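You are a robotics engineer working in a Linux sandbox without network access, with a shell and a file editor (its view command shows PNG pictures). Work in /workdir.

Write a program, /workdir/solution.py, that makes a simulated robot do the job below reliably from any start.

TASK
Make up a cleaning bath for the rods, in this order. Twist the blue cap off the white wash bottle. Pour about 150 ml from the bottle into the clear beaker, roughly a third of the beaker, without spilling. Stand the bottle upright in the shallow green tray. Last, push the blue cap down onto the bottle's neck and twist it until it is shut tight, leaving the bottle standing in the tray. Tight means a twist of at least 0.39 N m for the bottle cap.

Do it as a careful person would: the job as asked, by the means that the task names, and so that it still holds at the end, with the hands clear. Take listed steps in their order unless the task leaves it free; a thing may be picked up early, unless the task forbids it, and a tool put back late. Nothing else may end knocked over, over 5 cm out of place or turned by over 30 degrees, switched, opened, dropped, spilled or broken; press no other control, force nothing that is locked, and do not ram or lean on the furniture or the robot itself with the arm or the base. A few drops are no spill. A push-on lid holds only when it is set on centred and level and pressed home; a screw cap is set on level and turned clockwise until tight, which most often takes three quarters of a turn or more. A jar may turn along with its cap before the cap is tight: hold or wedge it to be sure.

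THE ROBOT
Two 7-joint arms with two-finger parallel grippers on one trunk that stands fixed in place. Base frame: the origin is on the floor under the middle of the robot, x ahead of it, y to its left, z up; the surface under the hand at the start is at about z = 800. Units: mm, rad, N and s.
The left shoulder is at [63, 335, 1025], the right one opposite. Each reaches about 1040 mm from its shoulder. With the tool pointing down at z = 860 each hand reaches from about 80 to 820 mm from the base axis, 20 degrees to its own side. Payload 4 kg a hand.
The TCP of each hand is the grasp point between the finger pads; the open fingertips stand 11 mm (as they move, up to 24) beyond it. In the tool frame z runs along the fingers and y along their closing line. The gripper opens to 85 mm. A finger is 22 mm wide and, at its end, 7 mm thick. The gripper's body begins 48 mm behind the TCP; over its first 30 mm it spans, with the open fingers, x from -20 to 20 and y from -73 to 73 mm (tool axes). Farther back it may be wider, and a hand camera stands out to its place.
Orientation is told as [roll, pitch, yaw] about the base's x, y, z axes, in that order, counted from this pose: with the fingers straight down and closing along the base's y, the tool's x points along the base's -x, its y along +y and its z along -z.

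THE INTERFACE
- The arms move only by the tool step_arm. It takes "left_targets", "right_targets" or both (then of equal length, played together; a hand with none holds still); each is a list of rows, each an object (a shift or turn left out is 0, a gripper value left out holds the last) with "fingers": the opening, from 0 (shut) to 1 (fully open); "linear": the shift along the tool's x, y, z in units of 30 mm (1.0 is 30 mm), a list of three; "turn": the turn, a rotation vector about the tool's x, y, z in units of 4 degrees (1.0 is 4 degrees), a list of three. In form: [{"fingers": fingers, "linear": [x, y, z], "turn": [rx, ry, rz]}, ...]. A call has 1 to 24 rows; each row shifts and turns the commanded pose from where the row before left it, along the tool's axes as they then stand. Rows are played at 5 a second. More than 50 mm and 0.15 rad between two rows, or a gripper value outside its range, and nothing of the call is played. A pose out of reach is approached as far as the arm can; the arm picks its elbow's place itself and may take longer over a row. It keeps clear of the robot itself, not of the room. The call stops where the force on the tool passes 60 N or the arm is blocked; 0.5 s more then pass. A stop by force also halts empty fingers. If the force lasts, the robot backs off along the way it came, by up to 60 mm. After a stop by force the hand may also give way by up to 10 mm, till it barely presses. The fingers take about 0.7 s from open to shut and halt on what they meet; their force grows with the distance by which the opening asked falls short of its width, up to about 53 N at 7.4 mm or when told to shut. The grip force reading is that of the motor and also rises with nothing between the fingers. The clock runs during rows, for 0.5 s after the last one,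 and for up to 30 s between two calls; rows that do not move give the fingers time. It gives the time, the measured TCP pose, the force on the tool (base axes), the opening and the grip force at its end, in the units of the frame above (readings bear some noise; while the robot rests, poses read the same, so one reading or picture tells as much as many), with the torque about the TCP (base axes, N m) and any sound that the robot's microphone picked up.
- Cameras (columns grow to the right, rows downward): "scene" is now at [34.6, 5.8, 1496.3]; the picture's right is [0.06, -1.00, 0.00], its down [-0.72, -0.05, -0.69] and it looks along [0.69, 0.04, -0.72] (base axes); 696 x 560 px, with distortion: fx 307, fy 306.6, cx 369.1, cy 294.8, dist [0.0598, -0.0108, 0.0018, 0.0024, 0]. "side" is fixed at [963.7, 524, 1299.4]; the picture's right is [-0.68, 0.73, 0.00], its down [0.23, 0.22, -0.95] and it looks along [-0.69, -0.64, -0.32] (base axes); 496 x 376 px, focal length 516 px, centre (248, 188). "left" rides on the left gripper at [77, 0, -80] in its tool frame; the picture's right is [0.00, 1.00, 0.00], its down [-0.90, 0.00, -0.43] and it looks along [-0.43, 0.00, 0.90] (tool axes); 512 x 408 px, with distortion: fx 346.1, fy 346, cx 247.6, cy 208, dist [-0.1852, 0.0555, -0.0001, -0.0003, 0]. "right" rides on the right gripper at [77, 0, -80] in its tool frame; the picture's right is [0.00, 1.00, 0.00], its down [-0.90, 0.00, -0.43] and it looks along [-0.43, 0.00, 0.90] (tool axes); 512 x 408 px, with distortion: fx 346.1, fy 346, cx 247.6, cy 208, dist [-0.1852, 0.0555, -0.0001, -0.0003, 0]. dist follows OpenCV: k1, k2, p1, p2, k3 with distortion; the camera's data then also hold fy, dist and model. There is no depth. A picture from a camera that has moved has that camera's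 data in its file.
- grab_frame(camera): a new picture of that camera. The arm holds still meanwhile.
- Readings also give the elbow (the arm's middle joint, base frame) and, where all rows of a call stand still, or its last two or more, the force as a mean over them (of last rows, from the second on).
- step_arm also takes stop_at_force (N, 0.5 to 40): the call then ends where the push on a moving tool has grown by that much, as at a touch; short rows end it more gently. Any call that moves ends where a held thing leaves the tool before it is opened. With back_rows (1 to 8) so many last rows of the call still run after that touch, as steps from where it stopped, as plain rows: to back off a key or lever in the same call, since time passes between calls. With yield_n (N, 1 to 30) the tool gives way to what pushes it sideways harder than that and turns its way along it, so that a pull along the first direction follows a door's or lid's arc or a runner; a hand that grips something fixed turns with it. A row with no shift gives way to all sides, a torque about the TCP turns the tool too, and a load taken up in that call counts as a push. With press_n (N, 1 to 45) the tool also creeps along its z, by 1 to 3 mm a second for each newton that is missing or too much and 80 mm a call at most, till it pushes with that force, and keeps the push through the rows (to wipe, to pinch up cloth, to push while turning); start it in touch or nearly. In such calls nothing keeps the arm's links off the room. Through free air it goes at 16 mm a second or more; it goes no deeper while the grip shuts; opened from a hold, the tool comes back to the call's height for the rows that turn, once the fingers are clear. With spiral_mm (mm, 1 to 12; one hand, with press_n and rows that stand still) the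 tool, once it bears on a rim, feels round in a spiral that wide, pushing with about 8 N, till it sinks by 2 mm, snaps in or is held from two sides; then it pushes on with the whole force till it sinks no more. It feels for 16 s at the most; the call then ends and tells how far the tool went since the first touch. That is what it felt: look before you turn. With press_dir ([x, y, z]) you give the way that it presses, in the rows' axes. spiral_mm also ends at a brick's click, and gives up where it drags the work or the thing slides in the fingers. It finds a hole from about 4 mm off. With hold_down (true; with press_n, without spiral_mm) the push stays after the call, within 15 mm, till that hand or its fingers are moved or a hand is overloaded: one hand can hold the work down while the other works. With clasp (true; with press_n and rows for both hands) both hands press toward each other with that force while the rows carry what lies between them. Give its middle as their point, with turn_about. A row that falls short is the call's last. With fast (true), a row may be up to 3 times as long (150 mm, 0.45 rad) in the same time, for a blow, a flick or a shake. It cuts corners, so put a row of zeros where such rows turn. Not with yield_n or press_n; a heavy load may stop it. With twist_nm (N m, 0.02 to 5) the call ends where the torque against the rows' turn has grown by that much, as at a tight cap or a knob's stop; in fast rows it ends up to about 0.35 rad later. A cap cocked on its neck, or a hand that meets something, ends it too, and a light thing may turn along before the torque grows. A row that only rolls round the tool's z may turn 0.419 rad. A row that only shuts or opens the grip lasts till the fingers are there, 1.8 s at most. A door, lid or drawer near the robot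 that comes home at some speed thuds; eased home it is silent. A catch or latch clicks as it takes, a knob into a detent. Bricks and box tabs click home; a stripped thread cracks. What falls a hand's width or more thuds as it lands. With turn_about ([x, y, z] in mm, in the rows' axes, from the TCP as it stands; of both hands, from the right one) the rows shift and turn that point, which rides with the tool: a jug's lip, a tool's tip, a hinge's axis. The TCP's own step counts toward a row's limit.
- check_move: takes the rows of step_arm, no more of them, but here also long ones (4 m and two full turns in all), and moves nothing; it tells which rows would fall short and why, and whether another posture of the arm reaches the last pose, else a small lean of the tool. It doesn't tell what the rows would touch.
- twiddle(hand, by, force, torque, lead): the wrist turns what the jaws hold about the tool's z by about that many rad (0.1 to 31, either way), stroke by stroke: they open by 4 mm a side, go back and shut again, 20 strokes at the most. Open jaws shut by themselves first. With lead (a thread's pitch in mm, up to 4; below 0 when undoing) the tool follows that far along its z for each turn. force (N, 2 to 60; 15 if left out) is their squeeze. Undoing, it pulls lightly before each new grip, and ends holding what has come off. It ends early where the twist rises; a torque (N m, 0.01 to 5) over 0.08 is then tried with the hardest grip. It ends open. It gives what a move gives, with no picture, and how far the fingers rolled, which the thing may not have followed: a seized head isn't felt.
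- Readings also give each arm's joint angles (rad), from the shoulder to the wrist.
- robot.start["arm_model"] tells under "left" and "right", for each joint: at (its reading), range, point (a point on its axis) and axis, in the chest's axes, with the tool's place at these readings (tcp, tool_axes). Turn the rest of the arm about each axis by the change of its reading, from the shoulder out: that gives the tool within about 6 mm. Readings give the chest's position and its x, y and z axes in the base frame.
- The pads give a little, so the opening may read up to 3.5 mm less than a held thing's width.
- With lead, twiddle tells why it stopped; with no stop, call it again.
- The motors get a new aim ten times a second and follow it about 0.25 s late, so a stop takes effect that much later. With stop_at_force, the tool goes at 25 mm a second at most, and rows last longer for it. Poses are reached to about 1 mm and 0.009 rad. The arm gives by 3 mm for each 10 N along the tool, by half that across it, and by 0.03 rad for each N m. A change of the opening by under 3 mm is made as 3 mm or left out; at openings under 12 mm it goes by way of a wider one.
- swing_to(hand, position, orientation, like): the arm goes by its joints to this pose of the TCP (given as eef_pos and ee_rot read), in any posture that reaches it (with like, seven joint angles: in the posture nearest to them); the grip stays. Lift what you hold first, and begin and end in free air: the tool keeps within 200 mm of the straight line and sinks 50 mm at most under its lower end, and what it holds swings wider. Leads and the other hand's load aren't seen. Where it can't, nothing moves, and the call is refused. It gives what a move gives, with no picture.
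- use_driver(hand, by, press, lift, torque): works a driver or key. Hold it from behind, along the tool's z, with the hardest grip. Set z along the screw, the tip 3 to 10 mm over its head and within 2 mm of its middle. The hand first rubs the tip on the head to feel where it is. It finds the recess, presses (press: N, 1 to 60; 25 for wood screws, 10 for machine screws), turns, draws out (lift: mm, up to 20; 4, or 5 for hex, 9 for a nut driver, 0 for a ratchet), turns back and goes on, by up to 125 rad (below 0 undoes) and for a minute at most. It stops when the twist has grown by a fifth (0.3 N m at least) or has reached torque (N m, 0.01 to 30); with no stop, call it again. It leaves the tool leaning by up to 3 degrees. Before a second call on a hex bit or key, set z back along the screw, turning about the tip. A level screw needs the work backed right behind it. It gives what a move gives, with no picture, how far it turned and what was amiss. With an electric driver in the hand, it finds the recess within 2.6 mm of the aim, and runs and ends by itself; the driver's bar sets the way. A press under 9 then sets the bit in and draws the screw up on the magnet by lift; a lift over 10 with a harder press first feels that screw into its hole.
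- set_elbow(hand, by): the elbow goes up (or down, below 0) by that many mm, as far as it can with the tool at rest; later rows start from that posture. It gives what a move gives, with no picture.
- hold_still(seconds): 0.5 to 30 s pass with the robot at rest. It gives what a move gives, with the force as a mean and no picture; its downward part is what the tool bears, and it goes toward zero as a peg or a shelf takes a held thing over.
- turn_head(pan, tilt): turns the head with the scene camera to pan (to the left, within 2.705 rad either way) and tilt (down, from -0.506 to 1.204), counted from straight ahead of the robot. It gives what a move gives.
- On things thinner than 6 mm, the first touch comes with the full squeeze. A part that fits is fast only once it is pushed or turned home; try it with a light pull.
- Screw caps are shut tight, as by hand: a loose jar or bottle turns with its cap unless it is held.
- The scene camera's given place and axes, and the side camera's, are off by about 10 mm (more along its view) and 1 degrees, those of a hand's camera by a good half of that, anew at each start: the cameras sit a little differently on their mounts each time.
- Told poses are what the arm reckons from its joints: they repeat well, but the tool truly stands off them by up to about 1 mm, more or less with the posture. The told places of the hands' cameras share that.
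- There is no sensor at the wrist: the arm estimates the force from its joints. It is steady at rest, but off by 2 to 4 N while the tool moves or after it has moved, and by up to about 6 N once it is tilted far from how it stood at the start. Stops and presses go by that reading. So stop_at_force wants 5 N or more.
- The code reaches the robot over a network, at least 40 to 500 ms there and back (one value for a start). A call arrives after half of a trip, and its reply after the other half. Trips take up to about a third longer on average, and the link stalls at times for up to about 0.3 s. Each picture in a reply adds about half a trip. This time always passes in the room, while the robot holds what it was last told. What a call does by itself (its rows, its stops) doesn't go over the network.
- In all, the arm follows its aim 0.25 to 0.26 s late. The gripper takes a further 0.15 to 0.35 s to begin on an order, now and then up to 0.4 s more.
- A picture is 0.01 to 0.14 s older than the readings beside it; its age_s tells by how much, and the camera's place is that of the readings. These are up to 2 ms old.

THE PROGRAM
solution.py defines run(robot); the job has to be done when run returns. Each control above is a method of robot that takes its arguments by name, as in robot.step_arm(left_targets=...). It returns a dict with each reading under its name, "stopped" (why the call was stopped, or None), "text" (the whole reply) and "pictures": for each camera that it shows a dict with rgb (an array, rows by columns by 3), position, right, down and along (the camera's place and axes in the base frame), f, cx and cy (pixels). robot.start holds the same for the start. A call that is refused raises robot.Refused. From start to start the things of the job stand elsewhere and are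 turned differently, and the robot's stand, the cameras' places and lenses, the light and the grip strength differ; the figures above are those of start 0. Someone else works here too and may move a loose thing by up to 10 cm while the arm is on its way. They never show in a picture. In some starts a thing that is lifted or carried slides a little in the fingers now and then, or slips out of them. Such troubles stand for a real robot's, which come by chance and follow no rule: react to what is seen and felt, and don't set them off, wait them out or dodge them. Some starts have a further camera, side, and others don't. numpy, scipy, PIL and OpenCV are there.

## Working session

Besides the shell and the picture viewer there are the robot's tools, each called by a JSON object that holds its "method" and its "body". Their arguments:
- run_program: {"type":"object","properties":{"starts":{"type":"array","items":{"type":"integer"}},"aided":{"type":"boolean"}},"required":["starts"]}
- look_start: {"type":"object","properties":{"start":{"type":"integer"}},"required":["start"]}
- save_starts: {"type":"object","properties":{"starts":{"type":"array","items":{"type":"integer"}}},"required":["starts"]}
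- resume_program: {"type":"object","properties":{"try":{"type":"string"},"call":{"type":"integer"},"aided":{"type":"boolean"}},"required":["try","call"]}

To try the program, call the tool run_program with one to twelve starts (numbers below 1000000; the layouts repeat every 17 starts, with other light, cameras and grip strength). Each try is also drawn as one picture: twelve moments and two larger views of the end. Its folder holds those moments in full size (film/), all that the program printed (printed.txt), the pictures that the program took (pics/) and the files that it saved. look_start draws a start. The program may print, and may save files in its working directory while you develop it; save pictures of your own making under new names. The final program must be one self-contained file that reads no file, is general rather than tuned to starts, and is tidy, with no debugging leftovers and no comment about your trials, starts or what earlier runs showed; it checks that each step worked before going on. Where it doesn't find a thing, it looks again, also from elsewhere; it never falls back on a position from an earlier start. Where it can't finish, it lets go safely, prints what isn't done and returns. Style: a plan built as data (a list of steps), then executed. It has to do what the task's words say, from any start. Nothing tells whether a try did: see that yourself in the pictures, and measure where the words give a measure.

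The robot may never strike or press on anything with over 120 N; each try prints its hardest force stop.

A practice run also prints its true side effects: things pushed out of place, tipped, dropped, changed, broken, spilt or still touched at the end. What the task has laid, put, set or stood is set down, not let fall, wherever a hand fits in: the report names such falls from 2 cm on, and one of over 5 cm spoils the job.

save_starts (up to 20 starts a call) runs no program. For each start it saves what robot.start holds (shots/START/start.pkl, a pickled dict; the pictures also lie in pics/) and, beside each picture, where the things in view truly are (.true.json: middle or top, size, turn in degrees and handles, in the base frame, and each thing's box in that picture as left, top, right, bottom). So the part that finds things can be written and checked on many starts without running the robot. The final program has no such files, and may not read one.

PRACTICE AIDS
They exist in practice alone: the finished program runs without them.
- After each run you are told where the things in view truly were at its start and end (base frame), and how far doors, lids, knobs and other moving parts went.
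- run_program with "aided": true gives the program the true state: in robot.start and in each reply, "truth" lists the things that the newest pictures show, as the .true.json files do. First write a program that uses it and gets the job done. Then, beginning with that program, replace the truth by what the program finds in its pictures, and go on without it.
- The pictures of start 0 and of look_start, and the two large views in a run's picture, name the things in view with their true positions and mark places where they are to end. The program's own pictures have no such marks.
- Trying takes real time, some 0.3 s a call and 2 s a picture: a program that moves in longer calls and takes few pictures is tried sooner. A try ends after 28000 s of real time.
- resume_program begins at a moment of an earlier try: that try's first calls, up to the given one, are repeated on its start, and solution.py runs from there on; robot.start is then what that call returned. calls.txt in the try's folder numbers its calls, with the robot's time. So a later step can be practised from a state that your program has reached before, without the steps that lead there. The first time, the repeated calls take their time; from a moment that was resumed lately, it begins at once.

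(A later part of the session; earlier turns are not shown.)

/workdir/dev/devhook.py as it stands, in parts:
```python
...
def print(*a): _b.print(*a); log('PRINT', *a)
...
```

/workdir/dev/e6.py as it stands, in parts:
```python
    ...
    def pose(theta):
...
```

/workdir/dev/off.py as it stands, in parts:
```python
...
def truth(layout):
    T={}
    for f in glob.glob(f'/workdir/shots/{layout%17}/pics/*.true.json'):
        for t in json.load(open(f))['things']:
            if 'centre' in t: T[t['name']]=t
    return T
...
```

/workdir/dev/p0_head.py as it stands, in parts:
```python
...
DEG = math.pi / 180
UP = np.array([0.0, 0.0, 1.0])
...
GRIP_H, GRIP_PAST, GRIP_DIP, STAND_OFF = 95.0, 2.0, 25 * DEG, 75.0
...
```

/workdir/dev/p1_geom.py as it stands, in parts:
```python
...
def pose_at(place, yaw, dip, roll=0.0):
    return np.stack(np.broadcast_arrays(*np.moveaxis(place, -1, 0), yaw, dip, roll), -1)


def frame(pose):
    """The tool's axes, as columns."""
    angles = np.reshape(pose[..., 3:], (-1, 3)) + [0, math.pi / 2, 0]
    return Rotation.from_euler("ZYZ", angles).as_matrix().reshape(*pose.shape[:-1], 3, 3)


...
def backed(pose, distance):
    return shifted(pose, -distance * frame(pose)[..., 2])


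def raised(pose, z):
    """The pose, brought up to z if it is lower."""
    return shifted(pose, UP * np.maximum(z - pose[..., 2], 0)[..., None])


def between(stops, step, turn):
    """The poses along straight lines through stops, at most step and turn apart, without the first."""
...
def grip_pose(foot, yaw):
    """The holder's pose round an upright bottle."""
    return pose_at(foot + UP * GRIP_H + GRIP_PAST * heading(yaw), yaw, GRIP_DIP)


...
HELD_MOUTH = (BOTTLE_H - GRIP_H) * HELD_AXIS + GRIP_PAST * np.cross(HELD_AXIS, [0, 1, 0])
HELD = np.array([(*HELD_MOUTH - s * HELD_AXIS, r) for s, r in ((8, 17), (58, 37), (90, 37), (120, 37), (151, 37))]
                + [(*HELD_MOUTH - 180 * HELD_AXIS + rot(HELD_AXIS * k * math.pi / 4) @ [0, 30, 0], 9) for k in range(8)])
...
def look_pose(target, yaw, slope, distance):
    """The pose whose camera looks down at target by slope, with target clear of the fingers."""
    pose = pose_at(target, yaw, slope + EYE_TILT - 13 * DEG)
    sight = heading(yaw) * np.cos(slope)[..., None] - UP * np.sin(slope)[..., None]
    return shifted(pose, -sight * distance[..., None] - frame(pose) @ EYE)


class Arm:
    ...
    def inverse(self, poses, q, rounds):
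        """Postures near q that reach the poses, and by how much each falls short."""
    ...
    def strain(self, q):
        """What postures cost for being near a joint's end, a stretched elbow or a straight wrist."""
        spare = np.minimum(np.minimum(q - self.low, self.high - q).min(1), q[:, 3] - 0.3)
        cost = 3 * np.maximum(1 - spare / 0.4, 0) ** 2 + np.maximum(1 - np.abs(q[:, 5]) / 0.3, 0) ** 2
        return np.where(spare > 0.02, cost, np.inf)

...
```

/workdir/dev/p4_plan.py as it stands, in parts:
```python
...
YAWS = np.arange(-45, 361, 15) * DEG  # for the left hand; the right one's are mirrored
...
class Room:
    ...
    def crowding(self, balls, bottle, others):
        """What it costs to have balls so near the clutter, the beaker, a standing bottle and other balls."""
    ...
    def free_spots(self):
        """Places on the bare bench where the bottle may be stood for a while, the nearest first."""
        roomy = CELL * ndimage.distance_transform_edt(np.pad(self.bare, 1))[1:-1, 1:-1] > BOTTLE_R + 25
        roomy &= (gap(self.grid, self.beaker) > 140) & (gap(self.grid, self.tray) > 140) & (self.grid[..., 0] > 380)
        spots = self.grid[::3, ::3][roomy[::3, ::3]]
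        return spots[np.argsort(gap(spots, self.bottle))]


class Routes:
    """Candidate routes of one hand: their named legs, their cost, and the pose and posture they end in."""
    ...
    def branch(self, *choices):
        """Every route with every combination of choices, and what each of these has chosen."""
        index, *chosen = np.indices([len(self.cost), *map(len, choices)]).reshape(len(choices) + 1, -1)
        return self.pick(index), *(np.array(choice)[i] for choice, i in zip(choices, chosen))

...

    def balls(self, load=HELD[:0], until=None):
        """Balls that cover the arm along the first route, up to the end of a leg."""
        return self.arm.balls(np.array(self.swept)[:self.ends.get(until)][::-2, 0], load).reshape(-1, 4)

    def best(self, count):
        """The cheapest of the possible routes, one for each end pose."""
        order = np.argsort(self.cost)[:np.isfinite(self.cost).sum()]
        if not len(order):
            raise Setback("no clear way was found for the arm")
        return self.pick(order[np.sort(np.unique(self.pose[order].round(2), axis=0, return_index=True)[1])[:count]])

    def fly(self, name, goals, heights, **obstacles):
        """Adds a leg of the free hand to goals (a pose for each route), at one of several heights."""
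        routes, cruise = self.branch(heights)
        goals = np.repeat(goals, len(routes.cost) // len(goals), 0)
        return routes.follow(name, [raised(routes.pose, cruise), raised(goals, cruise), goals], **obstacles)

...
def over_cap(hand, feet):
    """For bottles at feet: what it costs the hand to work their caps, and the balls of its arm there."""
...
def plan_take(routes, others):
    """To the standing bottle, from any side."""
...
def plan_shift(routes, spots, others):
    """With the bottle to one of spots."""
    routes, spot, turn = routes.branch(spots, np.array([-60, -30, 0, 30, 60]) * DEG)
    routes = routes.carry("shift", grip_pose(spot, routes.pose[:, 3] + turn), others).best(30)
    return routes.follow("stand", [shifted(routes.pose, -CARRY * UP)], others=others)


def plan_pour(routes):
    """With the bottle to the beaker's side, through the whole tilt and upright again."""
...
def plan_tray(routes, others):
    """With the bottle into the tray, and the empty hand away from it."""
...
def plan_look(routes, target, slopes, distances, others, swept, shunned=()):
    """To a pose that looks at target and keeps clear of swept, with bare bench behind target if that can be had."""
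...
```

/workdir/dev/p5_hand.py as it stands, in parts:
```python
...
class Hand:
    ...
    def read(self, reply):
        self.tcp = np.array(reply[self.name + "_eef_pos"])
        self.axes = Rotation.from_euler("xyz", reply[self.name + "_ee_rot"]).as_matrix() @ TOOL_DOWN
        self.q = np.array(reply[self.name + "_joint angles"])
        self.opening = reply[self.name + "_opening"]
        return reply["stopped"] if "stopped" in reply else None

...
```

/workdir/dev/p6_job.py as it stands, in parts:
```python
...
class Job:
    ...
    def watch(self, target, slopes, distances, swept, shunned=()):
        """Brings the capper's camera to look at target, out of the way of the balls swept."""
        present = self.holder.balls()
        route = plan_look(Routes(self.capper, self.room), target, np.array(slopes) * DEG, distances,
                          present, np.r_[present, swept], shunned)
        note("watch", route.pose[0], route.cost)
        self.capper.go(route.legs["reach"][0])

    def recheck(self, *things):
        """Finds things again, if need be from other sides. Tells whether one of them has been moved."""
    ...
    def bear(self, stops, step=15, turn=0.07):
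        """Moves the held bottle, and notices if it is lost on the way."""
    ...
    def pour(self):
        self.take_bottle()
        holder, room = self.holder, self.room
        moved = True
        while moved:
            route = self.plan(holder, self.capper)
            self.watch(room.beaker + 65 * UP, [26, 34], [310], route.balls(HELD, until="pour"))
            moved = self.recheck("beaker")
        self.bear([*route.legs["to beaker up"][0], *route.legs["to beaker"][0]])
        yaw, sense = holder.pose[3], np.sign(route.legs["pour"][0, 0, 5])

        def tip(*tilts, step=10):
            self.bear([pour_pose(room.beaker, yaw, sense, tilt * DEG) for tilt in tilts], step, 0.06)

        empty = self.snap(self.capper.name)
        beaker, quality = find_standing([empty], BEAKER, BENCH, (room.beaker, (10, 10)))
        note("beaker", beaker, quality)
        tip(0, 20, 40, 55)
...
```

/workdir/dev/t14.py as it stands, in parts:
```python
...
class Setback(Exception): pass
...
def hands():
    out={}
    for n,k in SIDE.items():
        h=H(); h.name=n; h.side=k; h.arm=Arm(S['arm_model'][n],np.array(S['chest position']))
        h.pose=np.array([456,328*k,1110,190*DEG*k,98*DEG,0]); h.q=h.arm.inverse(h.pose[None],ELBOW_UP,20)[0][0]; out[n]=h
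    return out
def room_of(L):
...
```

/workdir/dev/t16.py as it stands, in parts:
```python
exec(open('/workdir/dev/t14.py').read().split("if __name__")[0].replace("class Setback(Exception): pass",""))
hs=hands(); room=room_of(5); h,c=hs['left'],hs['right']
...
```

```bash
cd /workdir/dev && cat p2_view.py p3_find.py
```

```text
# ---------------------------------------------------------------- pictures

class View:
    """One picture with the geometry of the camera that took it."""

    def __init__(self, camera, picture):
        self.camera = camera
        told = np.array([picture[k] for k in ("right", "down", "along")], float)
        self.told = np.array(picture["position"], float), Rotation.from_matrix(told).as_matrix()
        self.origin, self.axes = self.told
        f = picture["f"]
        self.K = np.array([[f, 0, picture["cx"]], [0, picture.get("fy", f), picture["cy"]], [0, 0, 1.0]])
        self.dist = np.array(picture.get("dist", np.zeros(5)), float)
        self.rgb = np.asarray(picture["rgb"])
        tone = cv2.GaussianBlur(np.log(self.rgb.astype(np.float32) + 20), (0, 0), 0.7)
        self.light = tone.mean(2)
        colour = tone - self.light[..., None]
        grey = np.abs(colour).max(2) < 0.15
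        red, green, blue = np.moveaxis(colour - np.median(colour[grey], 0), 2, 0)
        self.blue, self.green = blue - red, green - np.maximum(red, blue)
        self.hidden = np.zeros(self.light.shape, np.uint8)

    def correct(self, mount):
        """Takes in how the camera sits off its told place: a shift and a turn, in its own axes."""
        self.origin = self.told[0] + mount[:3] @ self.told[1]
        self.axes = rot(mount[3:6]) @ self.told[1]
        return self

    def project(self, points):
        shape = np.shape(points)[:-1]
        x, y, z = (self.axes @ (np.reshape(points, (-1, 3)) - self.origin).T).astype(np.float32)
        z = np.maximum(z, 1e-3)
        x, y = x / z, y / z
        r2 = np.minimum(x * x + y * y, 3)
        k1, k2, p1, p2, k3 = self.dist.tolist()
        (fx, _, cx), (_, fy, cy), _ = self.K.tolist()
        gain = 1 + r2 * (k1 + r2 * (k2 + r2 * k3)) + 2 * p1 * y + 2 * p2 * x
        return np.stack([(x * gain + p2 * r2) * fx + cx, (y * gain + p1 * r2) * fy + cy], -1).reshape(*shape, 2)

    def slopes(self, pixels):
        """The lines of sight through pixels, in the camera's axes, one unit deep."""
        pixels = np.asarray(pixels, float).reshape(-1, 1, 2)
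        flat = cv2.undistortPointsIter(pixels, self.K, self.dist, None, None, (cv2.TERM_CRITERIA_COUNT, 20, 0))
        return np.c_[flat.reshape(-1, 2), np.ones(len(pixels))]

    def sample(self, image, points):
        """The values of image where the points show; nan where they are hidden or out of the picture."""
        pixels = self.project(points)
        count = pixels.size // 2
        table = np.resize(pixels.reshape(-1, 2), (count // 1024 + 1, 1024, 2))
        image = np.where(self.hidden, np.nan, image).astype(np.float32)
        values = cv2.remap(image, table, None, cv2.INTER_LINEAR, borderValue=math.nan)
        return values.ravel()[:count].reshape(pixels.shape[:-1])

    def hide(self, balls):
        """Leaves out of the picture what these balls cover."""
        for *centre, radius in balls:
            sight = unit(centre - self.origin)
            if (centre - self.origin) @ self.axes[2] > radius:
                rim = rot(sight * np.arange(16)[:, None] * math.pi / 8) @ unit(np.cross(sight, self.axes[1]))
                cv2.fillConvexPoly(self.hidden, self.project(centre + radius * rim).clip(-9e3, 9e3).astype(np.int32), 1)
        return self


def level_grid(centre, half, step, z):
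    x, y = (centre[i] + np.arange(-(half[i] // step), half[i] // step + 1) * step for i in range(2))
    return np.stack(np.broadcast_arrays(x[:, None], y[None], float(z)), -1)


def grain_matches(views, step=2.0, half=12, reach=12):
    """Spots of the bench's grain that show in two views: pairs of (view, lines of sight)."""
    grid, edge = level_grid(*WORKPLACE, step, BENCH), half + reach
    grains, usable = [], []
    for view in views:
        flat = np.nan_to_num(view.sample(view.light, grid))
        fine = cv2.GaussianBlur(flat, (0, 0), 0.7) - cv2.GaussianBlur(flat, (0, 0), 4)
        calm = ~ndimage.maximum_filter((np.abs(fine) > 0.22) | (flat < 1), 7)
        grains.append(np.tanh(fine / 0.06) * calm)
        usable.append(ndimage.uniform_filter(calm.astype(float), 2 * half + 1) > 0.9)
    matches = []
    for a, b in itertools.combinations(range(len(views)), 2):
        spots = []
        for i, j in np.argwhere((usable[a] & usable[b])[edge:-edge:16, edge:-edge:16]) * 16 + edge:
            fit = cv2.matchTemplate(grains[b][i - edge:i + edge + 1, j - edge:j + edge + 1],
                                    grains[a][i - half:i + half + 1, j - half:j + half + 1], cv2.TM_CCOEFF_NORMED)
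            u, v = np.unravel_index(fit.argmax(), fit.shape)
            if fit[u, v] > 0.6 and 0 < min(u, v) and max(u, v) < 2 * reach:
                shift = [u - reach + crest(fit[u - 1:u + 2, v]), v - reach + crest(fit[u, v - 1:v + 2]), 0]
                spots.append((grid[i, j], grid[i, j] + step * np.array(shift)))
        if spots:
            matches.append([(views[k], views[k].slopes(views[k].project(points)))
                            for k, points in zip((a, b), np.array(spots).transpose(1, 0, 2))])
    return matches


def crest(three):
    """Where the parabola through three values peaks, counted from the middle one."""
    return 0.5 * (three[2] - three[0]) / max(2 * three[1] - three[0] - three[2], 1e-9)


def calibrate(views):
    """How each camera sits off its told place, from making the views agree on the bench's grain."""
    matches = grain_matches(views)
    hand, head = [4, 4, 7] + [0.008] * 3 + [1] * 3, [7, 7, 15] + [0.014] * 3 + [0] * 3

    def mounts(x):
        return dict(zip(("left", "right", "scene"), x.reshape(3, 9) * [hand, hand, head]))

    def on_bench(view, slopes, mount):
        origin, rays = view.correct(mount[view.camera]).origin + mount[view.camera][6:], slopes @ view.axes
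        return origin[:2] + rays[:, :2] * (BENCH - origin[2]) / rays[:, 2:]

    def misfit(x):
        mount = mounts(x)
        return np.concatenate([(on_bench(*a, mount) - on_bench(*b, mount)).ravel() for a, b in matches] + [3 * x])

    x = np.zeros(27)
    for scale in (3, 1):
        x = least_squares(misfit, x, loss="soft_l1", f_scale=scale, xtol=1e-3).x
    return mounts(x)


# ---------------------------------------------------------------- finding things

def ring(height, radius, count=32, part=1.0, middle=0.0):
    """Outline points on a circle, or on part of it; middle 0 is the side toward the camera."""
    return np.array([(height, radius, middle + t * part * math.pi, 0) for t in np.linspace(-1, 1, count, False) + 1 / count])


def near_arc(height, radius, count=12):
    """Outline points on the arc of a circle that lies between the two flanks."""
    return np.array([(height, radius, 0, t) for t in np.linspace(-0.9, 0.9, count)])


def flanks(low, high, radius, count=10):
    """Outline points on the two straight sides of a cylinder."""
    return np.array([(h, radius, 0, t) for h in np.linspace(low, high, count) for t in (-1, 1)])


def outline(view, shape, feet, axes, width):
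    """Points just inside, on and just outside the outline of a round thing, for many poses of it."""
    height, radius, angle, share = shape.T
    axes = np.broadcast_to(axes, feet.shape)
    rise = ((view.origin - feet) * axes).sum(1, keepdims=True)
    toward = view.origin - feet - rise * axes
    away = np.linalg.norm(toward, axis=1, keepdims=True)
    frame = np.stack([unit(toward), np.cross(axes, unit(toward)), axes], 1)
    angle = angle + share * np.arccos(np.minimum(radius / away, 1))
    out = np.stack([np.cos(angle), np.sin(angle), 0 * angle], -1)
    on = out * radius[:, None] + UP * height[:, None]
    sight = unit(on - np.c_[away, 0 * away, rise][:, None])
    across = unit(out - sight * np.einsum("...i,...i", out, sight)[..., None]) @ frame
    return feet[:, None] + on @ frame + width * np.array([-1, 0, 1])[:, None, None, None] * across


def lighter(view, points):
    inside, _, outside = view.sample(view.light, points)
    return np.tanh((inside - outside) / 0.3)


def hazier(view, points):
    inside, _, outside = view.sample(view.light, points)
    return np.tanh((inside - outside) / 0.1) * (np.abs(inside - outside) < 0.8)


def darker(view, points):
    return -lighter(view, points)


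def bright_line(view, points):
    inside, on, outside = view.sample(view.light, points)
    return np.tanh(np.minimum(on - inside, on - outside) / 0.08 + 0.3)


def blue_edge(view, points):
    light, blue = view.sample(view.light, points[::2]), view.sample(view.blue, points[::2])
    return np.tanh(np.hypot(light[0] - light[1], blue[0] - blue[1]) / 0.35) * np.clip(blue[0] / 0.15 - 0.5, -0.3, 1)


BODY = [(lighter, np.r_[near_arc(3, BOTTLE_R - 1), flanks(8, 130, BOTTLE_R, 12)])]
LOWER_BODY = [(lighter, np.r_[near_arc(3, BOTTLE_R - 1, 8), flanks(8, 45, BOTTLE_R, 12)])]
CAP = [(blue_edge, np.r_[ring(0, CAP_R), near_arc(-CAP_H, CAP_R, 16)])]
MOUTH = [(darker, ring(0, MOUTH_R, 16, 0.45)), (lighter, ring(0, NECK_R, 16, 0.4, math.pi)),
         (blue_edge, ring(-COLLAR_DROP - 1, CAP_R, 16, 0.45))]
CAPPED = BODY + [(blue_edge, ring(CAP_TOP, CAP_R, 24))]
UNCAPPED = BODY + [(blue_edge, ring(BOTTLE_H - COLLAR_DROP - 1, CAP_R, 8, 0.45))]
BEAKER = [(bright_line, ring(BEAKER_H - 1, BEAKER_R - 0.7, 24)),
          (hazier, np.r_[near_arc(3, BEAKER_R - 1.5, 8), flanks(10, 95, BEAKER_R, 6)])]


def match(views, model, feet, axes, width):
    """How well the outline of model shows in views for each pose: 1 at best, about 0 by chance."""
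    total, seen = np.zeros(len(feet)), np.zeros(len(feet))
    for view in views:
        step = max(width, 1.5 * np.linalg.norm(feet.mean(0) - view.origin) / view.K[0, 0])
        for test, shape in model:
            values = test(view, outline(view, shape, feet, axes, step))
            total += np.nansum(values, 1)
            seen += np.isfinite(values).sum(1)
    return total / np.maximum(seen, sum(len(shape) for _, shape in model) * (0.3 + 0.2 * len(views)))


def refine(score, guess, spread, width):
    """The best parameters near guess and their score, by ever narrower random sampling."""
    random, mean, cover = np.random.default_rng(0), np.array(guess, float), np.diag(np.square(spread))
    for turn in range(12):
        trials = random.multivariate_normal(mean, cover, 300)
        best = trials[np.argsort(score(trials, width * 0.75 ** turn))[-30:]]
        cover = 0.2 * cover + 1.3 * np.cov(best.T)
        mean = best.mean(0)
    return mean, float(score(mean[None], 0)[0])


def search(score, centre, half, step):
    """The places on a grid that score best among their neighbours, the best first."""
    grid = level_grid(centre, half, step, 0)[..., :2]
    values = np.concatenate([score(part, step) for part in np.array_split(grid.reshape(-1, 2), grid.size // 4000 + 1)])
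    values = values.reshape(grid.shape[:2])
    peaks = values == ndimage.maximum_filter(values, 9)
    return grid[peaks][np.argsort(-values[peaks])[:5]]


def find_standing(views, model, z, area=WORKPLACE, step=4):
    """Where on level z an upright round thing stands, and how well it shows."""
    def score(places, width):
        return match(views, model, np.c_[places, np.full(len(places), z)], UP, max(width, 2.5))

    place, quality = max((refine(score, place, [step] * 2, step) for place in search(score, *area, step)),
                         key=lambda found: found[1])
    return np.r_[place, z], quality


def find_top(view, model, guess, spread):
    """Where exactly an upright cap or mouth is that lies near guess, and how well it shows."""
    return refine(lambda places, width: match([view], model, places, UP, width), guess, spread, max(spread))


def find_held_cap(view, tcp, axes):
    """The middle of the top of the cap in the fingers, in the tool frame, its lean, and how well it shows."""
    def score(trials, width):
        lean = trials[:, 3]
        return match([view], CAP, tcp + trials[:, :3] @ axes.T, np.c_[np.sin(lean), 0 * lean, -np.cos(lean)] @ axes.T, width)

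    found, quality = refine(score, [0, 0, CAP_SINK, 0], [4, 1, 4, 0.08], 5)
    return found[:3], found[3], quality


def liquid_level(view, empty, beaker):
    """The height of the liquid's surface over the bench, and how well it shows against a view of the empty beaker.

    Both the near and the far edge of the surface are lighter below than above."""
    heights = np.arange(0, BEAKER_H - 10, 0.5)
    shape = np.concatenate([ring(h, BORE_R, 15, 0.3, middle) for h in heights for middle in (0, math.pi)])
    points = outline(view, shape, beaker[None], UP, 0)[1].reshape(len(heights), -1, 3)
    change = np.nan_to_num(view.sample(view.light, points) - empty.sample(empty.light, points))
    edges = np.tanh(-ndimage.gaussian_filter1d(change, 2.5, axis=0, order=1) / 0.01).mean(1)
    return heights[edges.argmax()], edges.max()


def mean_seen(values, least):
    """The mean over the last axis of what was seen, made smaller where fewer than least values were."""
    return np.nansum(values, -1) / np.maximum(np.isfinite(values).sum(-1), least)


def find_tray(views, area=WORKPLACE):
    """The middle of the tray, and how well its green rim shows."""
    z, half = BENCH + TRAY_H - 3, np.array(TRAY_SIZE) / 2
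    along = np.linspace(-0.85, 0.85, 8)
    border = np.array([p for side in (-1, 1) for t in along for p in (side + 1j * t, t + 1j * side)])
    normal = np.trunc(border.real) + 1j * np.trunc(border.imag)
    border = border.real * half[0] + 1j * border.imag * half[1]

    def green(places, offsets):
        points = (places[:, :1] + 1j * places[:, 1:2]) + offsets
        points = np.stack([points.real, points.imag, np.full(points.shape, z)], -1)
        return np.concatenate([np.clip(view.sample(view.green, points) / 0.15, 0, 1) for view in views], -1)

    def filled(places, _):
        return mean_seen(green(places, 0.7 * border[::2] * np.exp(2j * np.arange(16))), 8 + 3 * len(views))

    def framed(poses, width):
        inside, outside = (green(poses, (border + side * max(width, 4) * normal) * np.exp(1j * poses[:, 2:]))
                           for side in (-1, 1))
        return mean_seen(inside - outside, 12 + 6 * len(views))

    fits = [refine(framed, [*place, yaw], [10, 10, 0.4], 18)
            for place in search(filled, *area, 10)[:2] for yaw in np.arange(3) * math.pi / 3]
    pose, quality = max(fits, key=lambda found: found[1])
    return np.array([pose[0], pose[1], BENCH + TRAY_FLOOR]), quality


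def bare_bench(view):
    """Where the picture shows bare bench: wide stretches that are dull grey and have no sharp edge."""
    edge = cv2.morphologyEx(view.light, cv2.MORPH_GRADIENT, np.ones((3, 3)))
    usual = np.nanmedian(view.sample(view.light, level_grid(*WORKPLACE, 20, BENCH)))
    calm = (edge < 0.18) & (view.light < usual + 0.6) & (np.abs(view.blue) < 0.15) & (view.green < 0.08)
    regions = ndimage.label(ndimage.minimum_filter(calm & (view.hidden == 0), 5))[0]
    wide = np.bincount(regions.ravel()) > 0.04 * regions.size
    return ndimage.maximum_filter(wide[regions] & (regions > 0), 3)


def clutter_heights(views):
    """For a grid over the workplace: how high something may stand there, as no view saw past it.

    A thing that hides no bench beyond its own footprint from any view is flat."""
    grid, low = level_grid(*WORKPLACE, CELL, BENCH), BENCH + FLAT_H / 2
    points = grid + UP * np.arange(4, CLUTTER_H, 8)[:, None, None, None]
    bare = np.array([view.sample(bare_bench(view), points) for view in views])
    filled = np.logical_and.accumulate(~(bare > 0.5).any(0))
    covered = filled[0] | ((bare[:, 1] > 0.5).sum(0) < 0.3 * np.isfinite(bare[:, 1]).sum(0))
    footprint, standing = ndimage.maximum_filter(covered, 3).astype(float), np.zeros_like(filled)
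    for view, seen in zip(views, np.isfinite(bare)):
        behind = points + (points - view.origin) * (low - points[..., 2:]) / (points[..., 2:] - view.origin[2])
        cells = np.moveaxis((behind - grid[0, 0])[..., :2] / CELL, -1, 0)
        standing |= filled & seen & (ndimage.map_coordinates(footprint, cells, order=0) == 0)
    tall = ndimage.uniform_filter(standing.sum(0) - 0.06 * filled.sum(0), 7) > 0
    return BENCH + np.maximum(FLAT_H * covered, 8 * filled.sum(0) * tall)
```

```bash
cd /workdir/dev && cat off.py t14.py
```

```text
# offline harness
import json, glob, os, sys, pickle, time, re
from PIL import Image
def parts(*names):
    for n in names: exec(compile(open('/workdir/dev/'+n).read(), n, 'exec'), globals())
parts(*sorted(os.path.basename(f) for f in glob.glob('/workdir/dev/p[0-9]_*.py')))
np.set_printoptions(precision=2, suppress=True, linewidth=200)
def load(f):
    d=json.load(open(f[:-4]+'.json')); d['rgb']=np.array(Image.open(f).convert('RGB'))
    v=View(f[:-4].split('_')[-1],d); v.file=f; return v
def views(run, start=False):
    return [load(f) for f in sorted(glob.glob(f'/workdir/runs/{run}/pics/*.png')) if start or '/000_' not in f]
def truth(layout):
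    T={}
    for f in glob.glob(f'/workdir/shots/{layout%17}/pics/*.true.json'):
        for t in json.load(open(f))['things']:
            if 'centre' in t: T[t['name']]=t
    return T
def logtruth(run):
    T={}
    for l in open(f'/workdir/runs/{run}/log.txt'):
        if ' PIC ' in l:
            for k,v in json.loads(l[l.index('{'):]).items(): T.setdefault(k,np.array(v[0]))
    return T
def crop(img,x0,y0,x1,y1,s):
    return cv2.resize(img[max(0,int(y0)):int(y1),max(0,int(x0)):int(x1)],None,fx=s,fy=s,interpolation=cv2.INTER_CUBIC)
def gray(a,lo=None,hi=None):
    a=np.nan_to_num(np.asarray(a,float)); lo=a.min() if lo is None else lo; hi=a.max() if hi is None else hi
    return np.clip((a-lo)/(hi-lo+1e-9)*255,0,255).astype(np.uint8)
def save(name,ims,cols=None):
    cols=cols or len(ims); h=max(i.shape[0] for i in ims); w=max(i.shape[1] for i in ims)
    W=np.zeros((h*math.ceil(len(ims)/cols),w*cols,3),np.uint8)
    for k,i in enumerate(ims):
        if i.ndim==2: i=np.dstack([i]*3)
        W[(k//cols)*h:(k//cols)*h+i.shape[0],(k%cols)*w:(k%cols)*w+i.shape[1]]=i
    Image.fromarray(W).save('/workdir/pics/'+name+'.png')
def mark(img,px,col=(255,0,0),s=1,off=(0,0)):
    for p in np.reshape(px,(-1,2)):
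        if np.all(np.abs(p)<5000): cv2.circle(img,(int(round((p[0]-off[0]+.5)*s-.5)),int(round((p[1]-off[1]+.5)*s-.5))),1 if s>1.5 else 0,col,-1)
    return img
SURV=[f'009_start{s}' for s in (18,20,21,24,25,27,28,32)]
def survey(run):
    V=views(run); M=pickle.load(open('/workdir/dev/mounts.pkl','rb')) if os.path.exists('/workdir/dev/mounts.pkl') else {}
    if run not in M:
        M[run]=calibrate(V[:9]); pickle.dump(M,open('/workdir/dev/mounts.pkl','wb'))
    return [v.correct(M[run][v.camera]) for v in V], logtruth(run)
exec(open('/workdir/dev/off.py').read())
class Setback(Exception): pass
class H: pass
S=pickle.load(open('/workdir/shots/0/start.pkl','rb'))
def hands():
    out={}
    for n,k in SIDE.items():
        h=H(); h.name=n; h.side=k; h.arm=Arm(S['arm_model'][n],np.array(S['chest position']))
        h.pose=np.array([456,328*k,1110,190*DEG*k,98*DEG,0]); h.q=h.arm.inverse(h.pose[None],ELBOW_UP,20)[0][0]; out[n]=h
    return out
def room_of(L):
    T=truth(L); G=level_grid(*WORKPLACE,CELL,800); Hh=np.full(G.shape[:2],800.)
    dx=T['carbide rod blank']['centre'][0]-335
    Hh[G[...,0]>{1:830,3:830,7:830,11:830,12:830,15:830,6:730}.get(L,780)]=960; Hh[G[...,1]>215]=800
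    for n,t in T.items():
        if n in('tool wash bottle','bottle cap','cleaning beaker'): continue
        Hh[gap(G,np.array(t['centre'],float))<max(t['size'][:2])*(0.3 if 'brush' in n else 0.55)+5]=960 if 'alum' in n or 'carb' in n else max(824,t['foot_top_z'][1]+10*(t['foot_top_z'][1]>830))
    f=lambda n,z:np.r_[T[n]['centre'][:2],z].astype(float)
    return Room(Hh,f('tool wash bottle',800),f('cleaning beaker',800),f('green rod tray',809) if 'green rod tray' in T else np.array([345,-150,809.]))
if __name__=='__main__':
  hs=hands()
  for L in range(17):
    room=room_of(L)
    for hn,cn in (('left','right'),('right','left')):
        h,c=hs[hn],hs[cn]; t=time.time()
        cost,balls=over_cap(c,np.array([room.bottle,room.tray]))
        msg=f'{L} {hn} cap{cost}'
        if np.isfinite(cost[1]):
          try:
            r=plan_take(Routes(h,room),c.arm.balls(c.q[None])[0]); msg+=f' take {r.cost[0]:.1f}'
            if cost[0]>0.3:
                sp=room.free_spots(); sp=sp[over_cap(c,sp)[0]<0.05][:12:2]
                r=plan_shift(r,sp,c.arm.balls(c.q[None])[0]).best(8); msg+=f' shift {r.cost[0]:.1f} {r.pose[0,:2]}'
            r=plan_pour(r); msg+=f' pour {r.cost[0]:.1f}'
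            r=plan_tray(r,balls[1]); msg+=f' tray {r.cost[0]:.1f} | '
            msg+=' '.join(f'{k}:{v[0,-1,3]/DEG:.0f}' + (f'/{v[0,:,2].max()-895:.0f}' if k!='grip' else '') for k,v in r.legs.items() if k in('grip','shift','to beaker','to tray'))+f" sense {np.sign(r.legs['pour'][0,0,5])}"
          except Setback as e: msg+=' FAIL'
        print(msg,round(time.time()-t,1))
```

```bash
cd /workdir/dev && cat > t17.py <<'EOF'
exec(open('/workdir/dev/t14.py').read().split("if __name__")[0].replace("class Setback(Exception): pass",""))
hs=hands(); room=room_of(5); h,c=hs['left'],hs['right']
print(room.bottle,room.beaker,room.tray)
r=plan_take(Routes(h,room),c.arm.balls(c.q[None])[0]); r=plan_pour(r).best(1)
print({k:v[0,-1] for k,v in r.legs.items()})
swept=r.balls(HELD,until='pour')
routes=Routes(c,room); target=room.beaker+65*UP
routes, yaw, slope, distance = routes.branch(routes.side * YAWS, np.array([26,34])*DEG,[310])
goals = look_pose(target, yaw, slope, distance)
routes.cost=routes.cost*0
rr = routes.fly("reach", goals, [1090, 1160], bottle=routes.room.bottle, others=h.arm.balls(h.q[None])[0]).best(60)
for p,cst,cr in zip(rr.pose,rr.cost,rr.room.crowding(rr.arm.balls(rr.q), None, swept)): print(p[:3],p[3:]/DEG,cst,cr)
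print(goals[:4])
EOF
python3 t17.py
```

```text
[ 526. -188.  800.] [585.  73. 800.] [ 392. -172.  809.]
{'reach': array([ 493.01, -130.87,  926.7 ,    5.24,    0.44,    0.  ]), 'grip': array([ 527.  , -189.73,  895.  ,    5.24,    0.44,    0.  ]), 'to beaker up': array([ 527.  , -189.73,  930.  ,    5.24,    0.44,    0.  ]), 'to beaker': array([468.5 ,  70.97, 930.04,   4.71,   0.44,  -0.  ]), 'pour': array([468.5 ,  70.97, 930.04,   4.71,   0.44,  -0.  ])}
[ 511.96  -53.51 1033.32] [-300.    46.5    0. ] 0.4223780077186883 inf
[ 481.71  -30.29 1033.32] [-315.    46.5    0. ] 0.4428066844800205 inf
[ 500.96  -72.56 1011.35] [-300.    38.5    0. ] 0.4845226839524414 inf
[ 547.19  -68.1  1033.32] [-285.    46.5    0. ] 0.5304783264913394 inf
[ 458.49   -0.04 1033.32] [30.  46.5  0. ] 0.5736839293431145 inf
[ 443.9    35.19 1033.32] [15.  46.5  0. ] 0.6148185524262155 inf
[ 438.92   73.   1033.32] [-0.  46.5  0. ] 0.7804967669549596 inf
[ 585.    -73.08 1033.32] [-270.    46.5    0. ] 0.9642937837936149 inf
[ 466.15  -45.85 1011.35] [-315.    38.5    0. ] 1.0417767430856915 inf
[ 439.44  -11.04 1011.35] [30.  38.5  0. ] 1.0691527095798072 inf
[ 443.9   110.81 1033.32] [-15.   46.5   0. ] 1.3292619638421832 inf
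[ 585.    -95.08 1011.35] [-270.    38.5    0. ] 2.009179394929842 inf
[ 422.64   29.5  1011.35] [15.  38.5  0. ] 2.1418796707094865 inf
[ 622.81  -68.1  1033.32] [-255.    46.5    0. ] 2.26822041010813 inf
[ 458.49  146.04 1033.32] [-30.   46.5   0. ] 5.043726494359296 inf
[[ 466.15  -45.85 1011.35    0.79    0.67    0.  ]
 [ 481.71  -30.29 1033.32    0.79    0.81    0.  ]
 [ 439.44  -11.04 1011.35    0.52    0.67    0.  ]
 [ 458.49   -0.04 1033.32    0.52    0.81    0.  ]]
```

```bash
cd /workdir/dev && python3 - <<'EOF'
import re
s=open('p4_plan.py').read()
s=s.replace('''    def balls(self, load=HELD[:0], until=None):
        """Balls that cover the arm along the first route, up to the end of a leg."""
        return self.arm.balls(np.array(self.swept)[:self.ends.get(until)][::-2, 0], load).reshape(-1, 4)
''','''    def balls(self, load=HELD[:0], after=None, until=None):
        """Balls that cover the arm along the first route, between the ends of two of its legs."""
        postures = np.array(self.swept)[self.ends.get(after):self.ends.get(until), 0]
        return self.arm.balls(postures[::-2], load).reshape(-1, 4)
''')
open('p4_plan.py','w').write(s)
s=open('p6_job.py').read()
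s=s.replace('''            self.watch(room.beaker + 65 * UP, [26, 34], [310], route.balls(HELD, until="pour"))
            moved = self.recheck("beaker")
        self.bear([*route.legs["to beaker up"][0], *route.legs["to beaker"][0]])
''','''            self.watch(room.beaker + 65 * UP, [50, 65], [420], route.balls(HELD, until="to beaker"))
            moved = self.recheck("beaker")
        self.bear([*route.legs["to beaker up"][0], *route.legs["to beaker"][0]])
        self.watch(room.beaker + 65 * UP, [26, 34], [310], route.balls(HELD, after="to beaker", until="pour"))
''')
open('p6_job.py','w').write(s)
EOF
cat > t17.py <<'EOF'
exec(open('/workdir/dev/t14.py').read().split("if __name__")[0].replace("class Setback(Exception): pass",""))
for L in range(17):
  try:
    hs=hands(); room=room_of(L); h,c=hs['left'],hs['right']
    cost,balls=over_cap(c,np.array([room.bottle,room.tray]))
    r=plan_take(Routes(h,room),c.arm.balls(c.q[None])[0])
    if cost[0]>0.3:
        sp=room.free_spots(); sp=sp[over_cap(c,sp)[0]<0.05][:12:2]
        r=plan_shift(r,sp,c.arm.balls(c.q[None])[0]).best(8)
    r=plan_tray(plan_pour(r),balls[1])
    sw=np.array(r.swept)[:,0]
    q=sw[r.ends['to beaker']-1]
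    room.bottle=np.r_[r.legs['to beaker'][0,-1,:2],800]
    l=plan_look(Routes(c,room),room.beaker+65*UP,np.array([26,34])*DEG,[310],h.arm.balls(q[None],HELD)[0],r.balls(HELD,after='to beaker',until='pour'))
    print(L,room.beaker,r.legs['to beaker'][0,-1,3]/DEG,np.sign(r.legs['pour'][0,0,5]),'look',l.pose[0,:3],l.pose[0,3:5]/DEG,l.cost)
  except Setback as e: print(L,'FAIL')
print(frame(pose_at(np.zeros(3),0.,math.pi/2+0.1))@[math.sin(.1),0,-math.cos(.1)])
print(frame(grip_pose(np.zeros(3),0.))@HELD_MOUTH+grip_pose(np.zeros(3),0.)[:3])
EOF
python3 t17.py
```

```text
0 [425. 145. 800.] 255.0 1.0 look [ 425.     -1.08 1033.32] [-270.    46.5] [0.43]
1 [756. 189. 800.] 315.0 -1.0 look [ 712.5    26.64 1011.35] [-285.    38.5] [10.67]
2 [487.  89. 800.] 255.0 1.0 look [ 449.19  -52.1  1033.32] [-285.    46.5] [0.4]
3 FAIL
4 FAIL
5 [585.  73. 800.] 270.0 -1.0 look [ 547.19  -68.1  1033.32] [-285.    46.5] [0.53]
6 [403.  30. 800.] 239.99999999999997 1.0 look [ 365.19 -111.1  1033.32] [-285.    46.5] [0.54]
7 [594. -85. 800.] 300.0 -1.0 look [ 594.   -231.08 1033.32] [-270.    46.5] [4.05]
8 [644. 136. 800.] 285.0 -1.0 look [ 644.    -10.08 1033.32] [-270.    46.5] [1.5]
9 [655. 184. 800.] 285.0 -1.0 look [ 655.     37.92 1033.32] [-270.    46.5] [1.63]
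10 [309.   6. 800.] 239.99999999999997 1.0 look [ 271.19 -135.1  1033.32] [-285.    46.5] [2.48]
11 [738.  41. 800.] 315.0 -1.0 look [ 694.5  -121.36 1011.35] [-285.    38.5] [10.75]
12 [685. 138. 800.] 300.0 -1.0 look [ 685.     -8.08 1033.32] [-270.    46.5] [4.75]
13 [670.  70. 800.] 300.0 -1.0 look [ 670.    -76.08 1033.32] [-270.    46.5] [4.55]
14 [388. 190. 800.] 255.0 1.0 look [ 388.     43.92 1033.32] [-270.    46.5] [0.45]
15 [675.  23. 800.] 300.0 -1.0 look [ 675.   -123.08 1033.32] [-270.    46.5] [4.8]
16 [626. 108. 800.] 285.0 -1.0 look [ 626.    -38.08 1033.32] [-270.    46.5] [1.31]
[-0.  0.  1.]
[ -0.   0. 188.]
```

```bash
cd /workdir/dev && cat > t17.py <<'EOF'
exec(open('/workdir/dev/t14.py').read().split("if __name__")[0].replace("class Setback(Exception): pass",""))
for L in (1,3,4,11,12):
    hs=hands(); room=room_of(L); h,c=hs['left'],hs['right']
    cost,balls=over_cap(c,np.array([room.bottle,room.tray]))
    r=plan_take(Routes(h,room),c.arm.balls(c.q[None])[0])
    if cost[0]>0.3:
        sp=room.free_spots(); sp=sp[over_cap(c,sp)[0]<0.05][:12:2]
        r=plan_shift(r,sp,c.arm.balls(c.q[None])[0]).best(8)
    r=plan_tray(plan_pour(r),balls[1])
    sw=np.array(r.swept)[:,0]
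    q=sw[r.ends['to beaker']-1]
    room.bottle=np.r_[r.legs['to beaker'][0,-1,:2],800]
    print(L,room.beaker,room.bottle,r.legs['to beaker'][0,-1,3]/DEG,np.sign(r.legs['pour'][0,0,5]))
    swept=r.balls(HELD,after='to beaker',until='pour')
    routes=Routes(c,room); target=room.beaker+65*UP
    routes, yaw, slope, distance = routes.branch(routes.side * YAWS, np.array([26,34])*DEG,[310,380,450])
    goals = look_pose(target, yaw, slope, distance)
    routes.cost=routes.cost*0
    rr = routes.fly("reach", goals, [1090, 1160], bottle=routes.room.bottle, others=h.arm.balls(q[None],HELD)[0]).best(60)
    for p,cst,cr in list(zip(rr.pose,rr.cost,rr.room.crowding(rr.arm.balls(rr.q), None, swept)))[:14]: print('  ',p[:3],p[3:5]/DEG,round(cst,2),round(cr,2))
EOF
python3 t17.py
```

```text
1 [756. 189. 800.] [675.06 105.19 800.  ] 315.0 -1.0
   [ 548.17  -18.83 1072.73] [-315.    38.5] 0.48 0.0
   [ 570.64    3.64 1111.61] [-315.    46.5] 0.49 0.0
   [ 611.67   44.67 1072.47] [-315.    46.5] 0.53 0.2
   [ 592.66   25.66 1042.04] [-315.    38.5] 0.59 0.02
   [ 501.46   42.04 1072.73] [30.  38.5] 0.7 0.0
   [ 528.98   57.93 1111.61] [30.  46.5] 0.72 0.0
   [ 624.93  -38.02 1111.61] [-300.    46.5] 0.74 0.0
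   [ 609.04  -65.54 1072.73] [-300.    38.5] 0.74 0.0
   [ 653.94   12.23 1072.47] [-300.    46.5] 0.74 0.0
   [ 579.23   86.94 1072.47] [30.  46.5] 0.81 inf
   [ 640.5   -11.05 1042.04] [-300.    38.5] 0.89 0.0
   [ 555.95   73.5  1042.04] [30.  38.5] 0.9 2.99
   [ 472.1   112.93 1072.73] [15.  38.5] 1.03 0.0
   [ 502.79  121.15 1111.61] [15.  46.5] 1.06 0.0Traceback (most recent call last):
  File "/workdir/dev/t17.py", line 5, in <module>
    r=plan_take(Routes(h,room),c.arm.balls(c.q[None])[0])
  File "p4_plan.py", line 128, in plan_take
    bottle=bottle, others=others).best(30)
                                  ~~~~^^^^
  File "p4_plan.py", line 93, in best
    raise Setback("no clear way was found for the arm")
Setback: no clear way was found for the arm
```

```bash
cd /workdir/dev && python3 t14.py; python3 - <<'EOF'
exec(open('/workdir/dev/off.py').read())
for L in (3,4):
    for n,t in truth(L).items(): print(L,n,t['centre'],t['size'])
EOF
```

```text
0 left cap[inf  0.] take 1.3 shift 1.4 [ 601.   -101.73] pour 3.5 tray 4.7 | grip:300 shift:270/35 to beaker:255/35 to tray:240/35 sense 1.0 1.0
0 right cap[inf  0.] take 0.9 shift 1.1 [570.52  21.93] pour 3.1 tray 6.4 | grip:-315 shift:-285/35 to beaker:-300/35 to tray:-240/35 sense -1.0 1.1
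1 left cap[ inf 0.37] take 1.3 shift 1.4 [ 630.52 -131.93] pour 3.5 tray 4.7 | grip:315 shift:285/35 to beaker:315/35 to tray:285/35 sense -1.0 1.1
1 right cap[inf  0.] take 1.0 shift 1.3 [479.48 -68.07] pour 4.3 tray 5.4 | grip:-315 shift:-255/35 to beaker:-300/35 to tray:-285/35 sense 1.0 1.1
2 left cap[inf  0.] take 1.7 shift 1.8 [599.48 -71.93] pour 3.8 tray 6.2 | grip:285 shift:255/35 to beaker:255/35 to tray:240/35 sense 1.0 0.8
2 right cap[inf  0.] take 0.9 shift 1.1 [509.48 -68.07] pour 3.1 tray 6.0 | grip:-315 shift:-255/35 to beaker:-240/35 to tray:-225/35 sense 1.0 1.0
3 left cap[inf  0.] FAIL 0.1
3 right cap[inf inf] 0.0
4 left cap[2.25 0.  ] take 1.8 shift 1.8 [601.93 -70.52] pour 3.8 FAIL 0.9
4 right cap[inf  0.] take 0.9 shift 1.1 [540.52  -8.07] pour 3.2 tray 9.5 | grip:-315 shift:-285/35 to beaker:-315/35 to tray:-225/35 sense -1.0 1.1
5 left cap[0. 0.] take 0.7 pour 2.9 tray 4.1 | grip:300 to beaker:270/35 to tray:270/35 sense -1.0 0.5
5 right cap[ inf 0.11] take 1.4 shift 1.5 [511.73 -71.  ] pour 3.5 tray 12.3 | grip:-270 shift:-240/35 to beaker:-285/35 to tray:-240/35 sense 1.0 0.9
6 left cap[0. 0.] take 1.3 pour 3.3 tray 7.3 | grip:270 to beaker:240/35 to tray:210/35 sense 1.0 0.4
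6 right cap[1.04 0.  ] take 1.2 shift 1.2 [510.52 -68.07] pour 3.2 tray 6.0 | grip:-285 shift:-285/35 to beaker:-285/35 to tray:-240/35 sense -1.0 0.8
7 left cap[0. 0.] take 1.9 pour 3.8 tray 5.8 | grip:300 to beaker:300/35 to tray:255/35 sense -1.0 0.3
7 right cap[inf  0.] take 1.1 shift 1.6 [451.   -41.73] pour 3.7 FAIL 0.7
8 left cap[0.   2.04] take 1.3 pour 3.9 tray 5.4 | grip:285 to beaker:285/35 to tray:270/35 sense -1.0 0.3
8 right cap[0. 0.] take 1.1 pour 4.2 tray 5.2 | grip:-270 to beaker:-285/35 to tray:-270/35 sense 1.0 0.3
9 left cap[0.84 0.  ] take 1.2 shift 1.3 [510.52  48.07] pour 3.3 tray 4.8 | grip:285 shift:285/35 to beaker:285/35 to tray:240/35 sense -1.0 1.0
9 right cap[0. 0.] take 1.0 pour 3.6 tray 5.3 | grip:-285 to beaker:-285/35 to tray:-240/35 sense 1.0 0.6
10 left cap[0. 0.] take 0.8 pour 2.9 tray 4.0 | grip:300 to beaker:240/35 to tray:240/35 sense 1.0 0.6
10 right cap[ inf 0.07] take 1.2 shift 1.3 [571.    21.73] pour 3.3 FAIL 1.1
11 left cap[1.59 0.  ] take 1.0 shift 1.0 [571.   -11.73] pour 3.0 tray 4.2 | grip:300 shift:300/35 to beaker:315/35 to tray:300/35 sense -1.0 1.0
11 right cap[1.44  inf] 0.0
12 left cap[0.01 0.  ] take 1.0 pour 3.1 tray 4.4 | grip:300 to beaker:300/35 to tray:255/35 sense -1.0 0.6
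12 right cap[inf  0.] take 1.1 shift 1.2 [510.52 -68.07] pour 3.4 tray 5.3 | grip:-315 shift:-285/35 to beaker:-300/35 to tray:-255/35 sense 1.0 1.1
13 left cap[0. 0.] take 0.8 pour 2.9 tray 4.1 | grip:300 to beaker:300/35 to tray:255/35 sense -1.0 0.5
13 right cap[inf  0.] take 1.2 shift 1.5 [512.  80.] pour 3.6 FAIL 0.8
14 left cap[0. 0.] take 0.8 pour 3.0 tray 4.5 | grip:285 to beaker:255/35 to tray:240/35 sense 1.0 0.5
14 right cap[1.16 0.  ] take 2.0 shift 2.1 [ 481.41 -101.41] FAIL 0.6
15 left cap[0.06 0.  ] take 1.2 pour 3.3 tray 4.9 | grip:300 to beaker:300/35 to tray:270/35 sense -1.0 0.6
15 right cap[0.   0.37] take 1.0 pour 3.2 tray 6.5 | grip:-300 to beaker:-300/35 to tray:-255/35 sense 1.0 0.5
16 left cap[inf  0.] take 1.7 shift 2.3 [ 660. -282.] pour 5.1 tray 6.5 | grip:330 shift:270/35 to beaker:285/35 to tray:285/35 sense -1.0 0.8
16 right cap[inf inf] 0.0
3 tool wash bottle [788.0, -75.0, 894.0] [74.0, 74.0, 188.0]
3 cleaning beaker [656.0, 110.0, 855.0] [80.0, 78.0, 110.0]
3 carbide rod blank [385.0, -460.0, 894.0] [10.0, 10.0, 100.0]
3 aluminium rod pallet [432.0, -418.0, 833.0] [150.0, 140.0, 65.0]
3 ruby tipped master pin [325.0, -450.0, 852.0] [10.0, 10.0, 88.0]
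3 oil felt tin [376.0, 180.0, 808.0] [90.0, 90.0, 16.0]
3 green rod tray [562.0, -111.0, 808.0] [135.0, 112.0, 16.0]
3 master pin stand [325.0, -450.0, 820.0] [40.0, 40.0, 40.0]
3 felt oiling block [386.0, 300.0, 812.0] [50.0, 34.0, 24.0]
3 bottle cap [788.0, -75.0, 983.0] [38.0, 38.0, 16.0]
4 tool wash bottle [648.0, -81.0, 894.0] [74.0, 74.0, 188.0]
4 cleaning beaker [546.0, 144.0, 855.0] [80.0, 78.0, 110.0]
4 felt oiling block [290.0, 145.0, 812.0] [50.0, 34.0, 24.0]
4 carbide rod blank [335.0, -460.0, 894.0] [10.0, 10.0, 100.0]
4 oil felt tin [280.0, 25.0, 808.0] [90.0, 90.0, 16.0]
4 bottle cap [648.0, -81.0, 983.0] [38.0, 38.0, 16.0]
4 green rod tray [298.0, -152.0, 808.0] [135.0, 112.0, 16.0]
4 aluminium rod pallet [382.0, -418.0, 833.0] [150.0, 140.0, 65.0]
```

```bash
cd /workdir/dev && cat > t17.py <<'EOF'
exec(open('/workdir/dev/t14.py').read().split("if __name__")[0].replace("class Setback(Exception): pass",""))
hs=hands(); room=room_of(3); h,c=hs['left'],hs['right']
oth=c.arm.balls(c.q[None])[0]
for yaw in np.array([300,315,330,345,360,0,-15,-30])*DEG:
    g=backed(grip_pose(room.bottle,yaw),STAND_OFF)
    q=h.q[None]; out=[]
    for P in between([h.pose,raised(g,1075),g,grip_pose(room.bottle,yaw)],45,0.3):
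        q,short=h.arm.inverse(P[None],q,2)
        out.append((round(float(short[0])),round(float(h.arm.strain(q)[0]),1),round(float(room.crowding(h.arm.balls(q),room.bottle,oth)[0]),1)))
    print(round(yaw/DEG),out[-12:],q[0])
EOF
python3 t17.py
```

```text
300 [(0, 1.2, 0.0), (0, 0.3, 0.0), (0, 0.0, 0.0), (0, 0.0, 0.0), (0, 0.0, 0.0), (0, 0.0, 0.0), (0, 0.0, 0.0), (0, 0.0, 0.0), (0, 0.0, 3.9), (0, 0.0, inf), (0, 0.0, inf), (0, 0.0, inf)] [ 0.32  1.07  0.11  1.2  -1.77  0.76 -1.02]
315 [(0, 0.1, 0.0), (0, 0.0, 0.0), (0, 0.0, 0.0), (0, 0.0, 0.0), (0, 0.0, 0.0), (1, 0.0, 0.0), (0, 0.0, 0.0), (0, 0.0, 0.0), (0, 0.0, 2.7), (0, 0.0, inf), (0, 0.0, inf), (0, 0.0, inf)] [ 0.5   1.    0.25  1.39 -2.26  0.61 -0.8 ]
330 [(0, 0.0, 0.0), (0, 0.0, 0.0), (0, 0.0, 0.0), (0, 0.0, 0.0), (1, 0.0, 0.0), (23, 0.0, 0.0), (0, 0.0, 0.0), (0, 0.0, 0.0), (0, 0.0, 0.0), (0, 0.0, 0.3), (0, 0.0, 2.7), (0, 0.0, inf)] [ 0.86  1.06  0.66  1.47 -2.64  0.54 -0.95]
345 [(0, 0.0, 0.0), (0, 0.0, 0.0), (0, 0.0, 0.0), (0, 0.0, 0.0), (2, 0.6, 0.0), (21, 0.4, 0.0), (36, 0.3, 0.0), (37, 0.5, inf), (6, 0.0, inf), (0, 0.0, inf), (0, 0.0, inf), (0, 0.0, inf)] [ 1.19  1.34  1.25  1.43 -2.39  0.42 -1.89]
360 [(0, 0.0, 0.0), (0, 0.0, 0.0), (0, 0.0, 0.0), (1, 0.0, 0.0), (3, 0.6, inf), (69, inf, inf), (44, inf, inf), (30, inf, inf), (18, inf, inf), (8, inf, inf), (21, inf, inf), (41, inf, inf)] [ 1.27  1.5   1.49  1.25 -1.43  0.38 -3.05]
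0 [(0, 1.4, 0.0), (0, 0.1, 0.0), (0, 0.0, 0.0), (0, 0.0, 0.0), (0, 0.0, 0.0), (1, 0.0, 0.0), (0, 0.0, 0.0), (0, 0.0, 0.0), (0, 0.0, 0.6), (0, 0.0, 2.4), (0, 0.0, 2.7), (0, 0.0, inf)] [1.03 1.12 0.62 1.24 1.32 0.3  0.99]
-15 [(0, 0.0, 0.0), (0, 0.0, 0.0), (0, 0.0, 0.0), (0, 0.0, 0.0), (0, 0.0, 0.0), (4, 0.1, 0.0), (0, 0.0, 0.0), (0, 0.0, 0.0), (0, 0.0, 0.0), (0, 0.0, 0.0), (0, 0.0, 2.7), (0, 0.0, inf)] [0.69 0.99 0.13 1.4  2.41 0.43 0.43]
-30 [(0, 0.0, 0.0), (0, 0.0, 0.0), (0, 0.0, 0.0), (0, 0.0, 0.0), (3, 0.3, 0.0), (43, 0.6, 0.0), (22, 0.0, 0.0), (0, 0.0, 0.0), (0, 0.0, 0.0), (0, 0.1, 0.3), (0, 0.1, 2.7), (0, 0.1, inf)] [ 0.16  1.09 -0.65  1.43  2.71  0.51  0.92]
```

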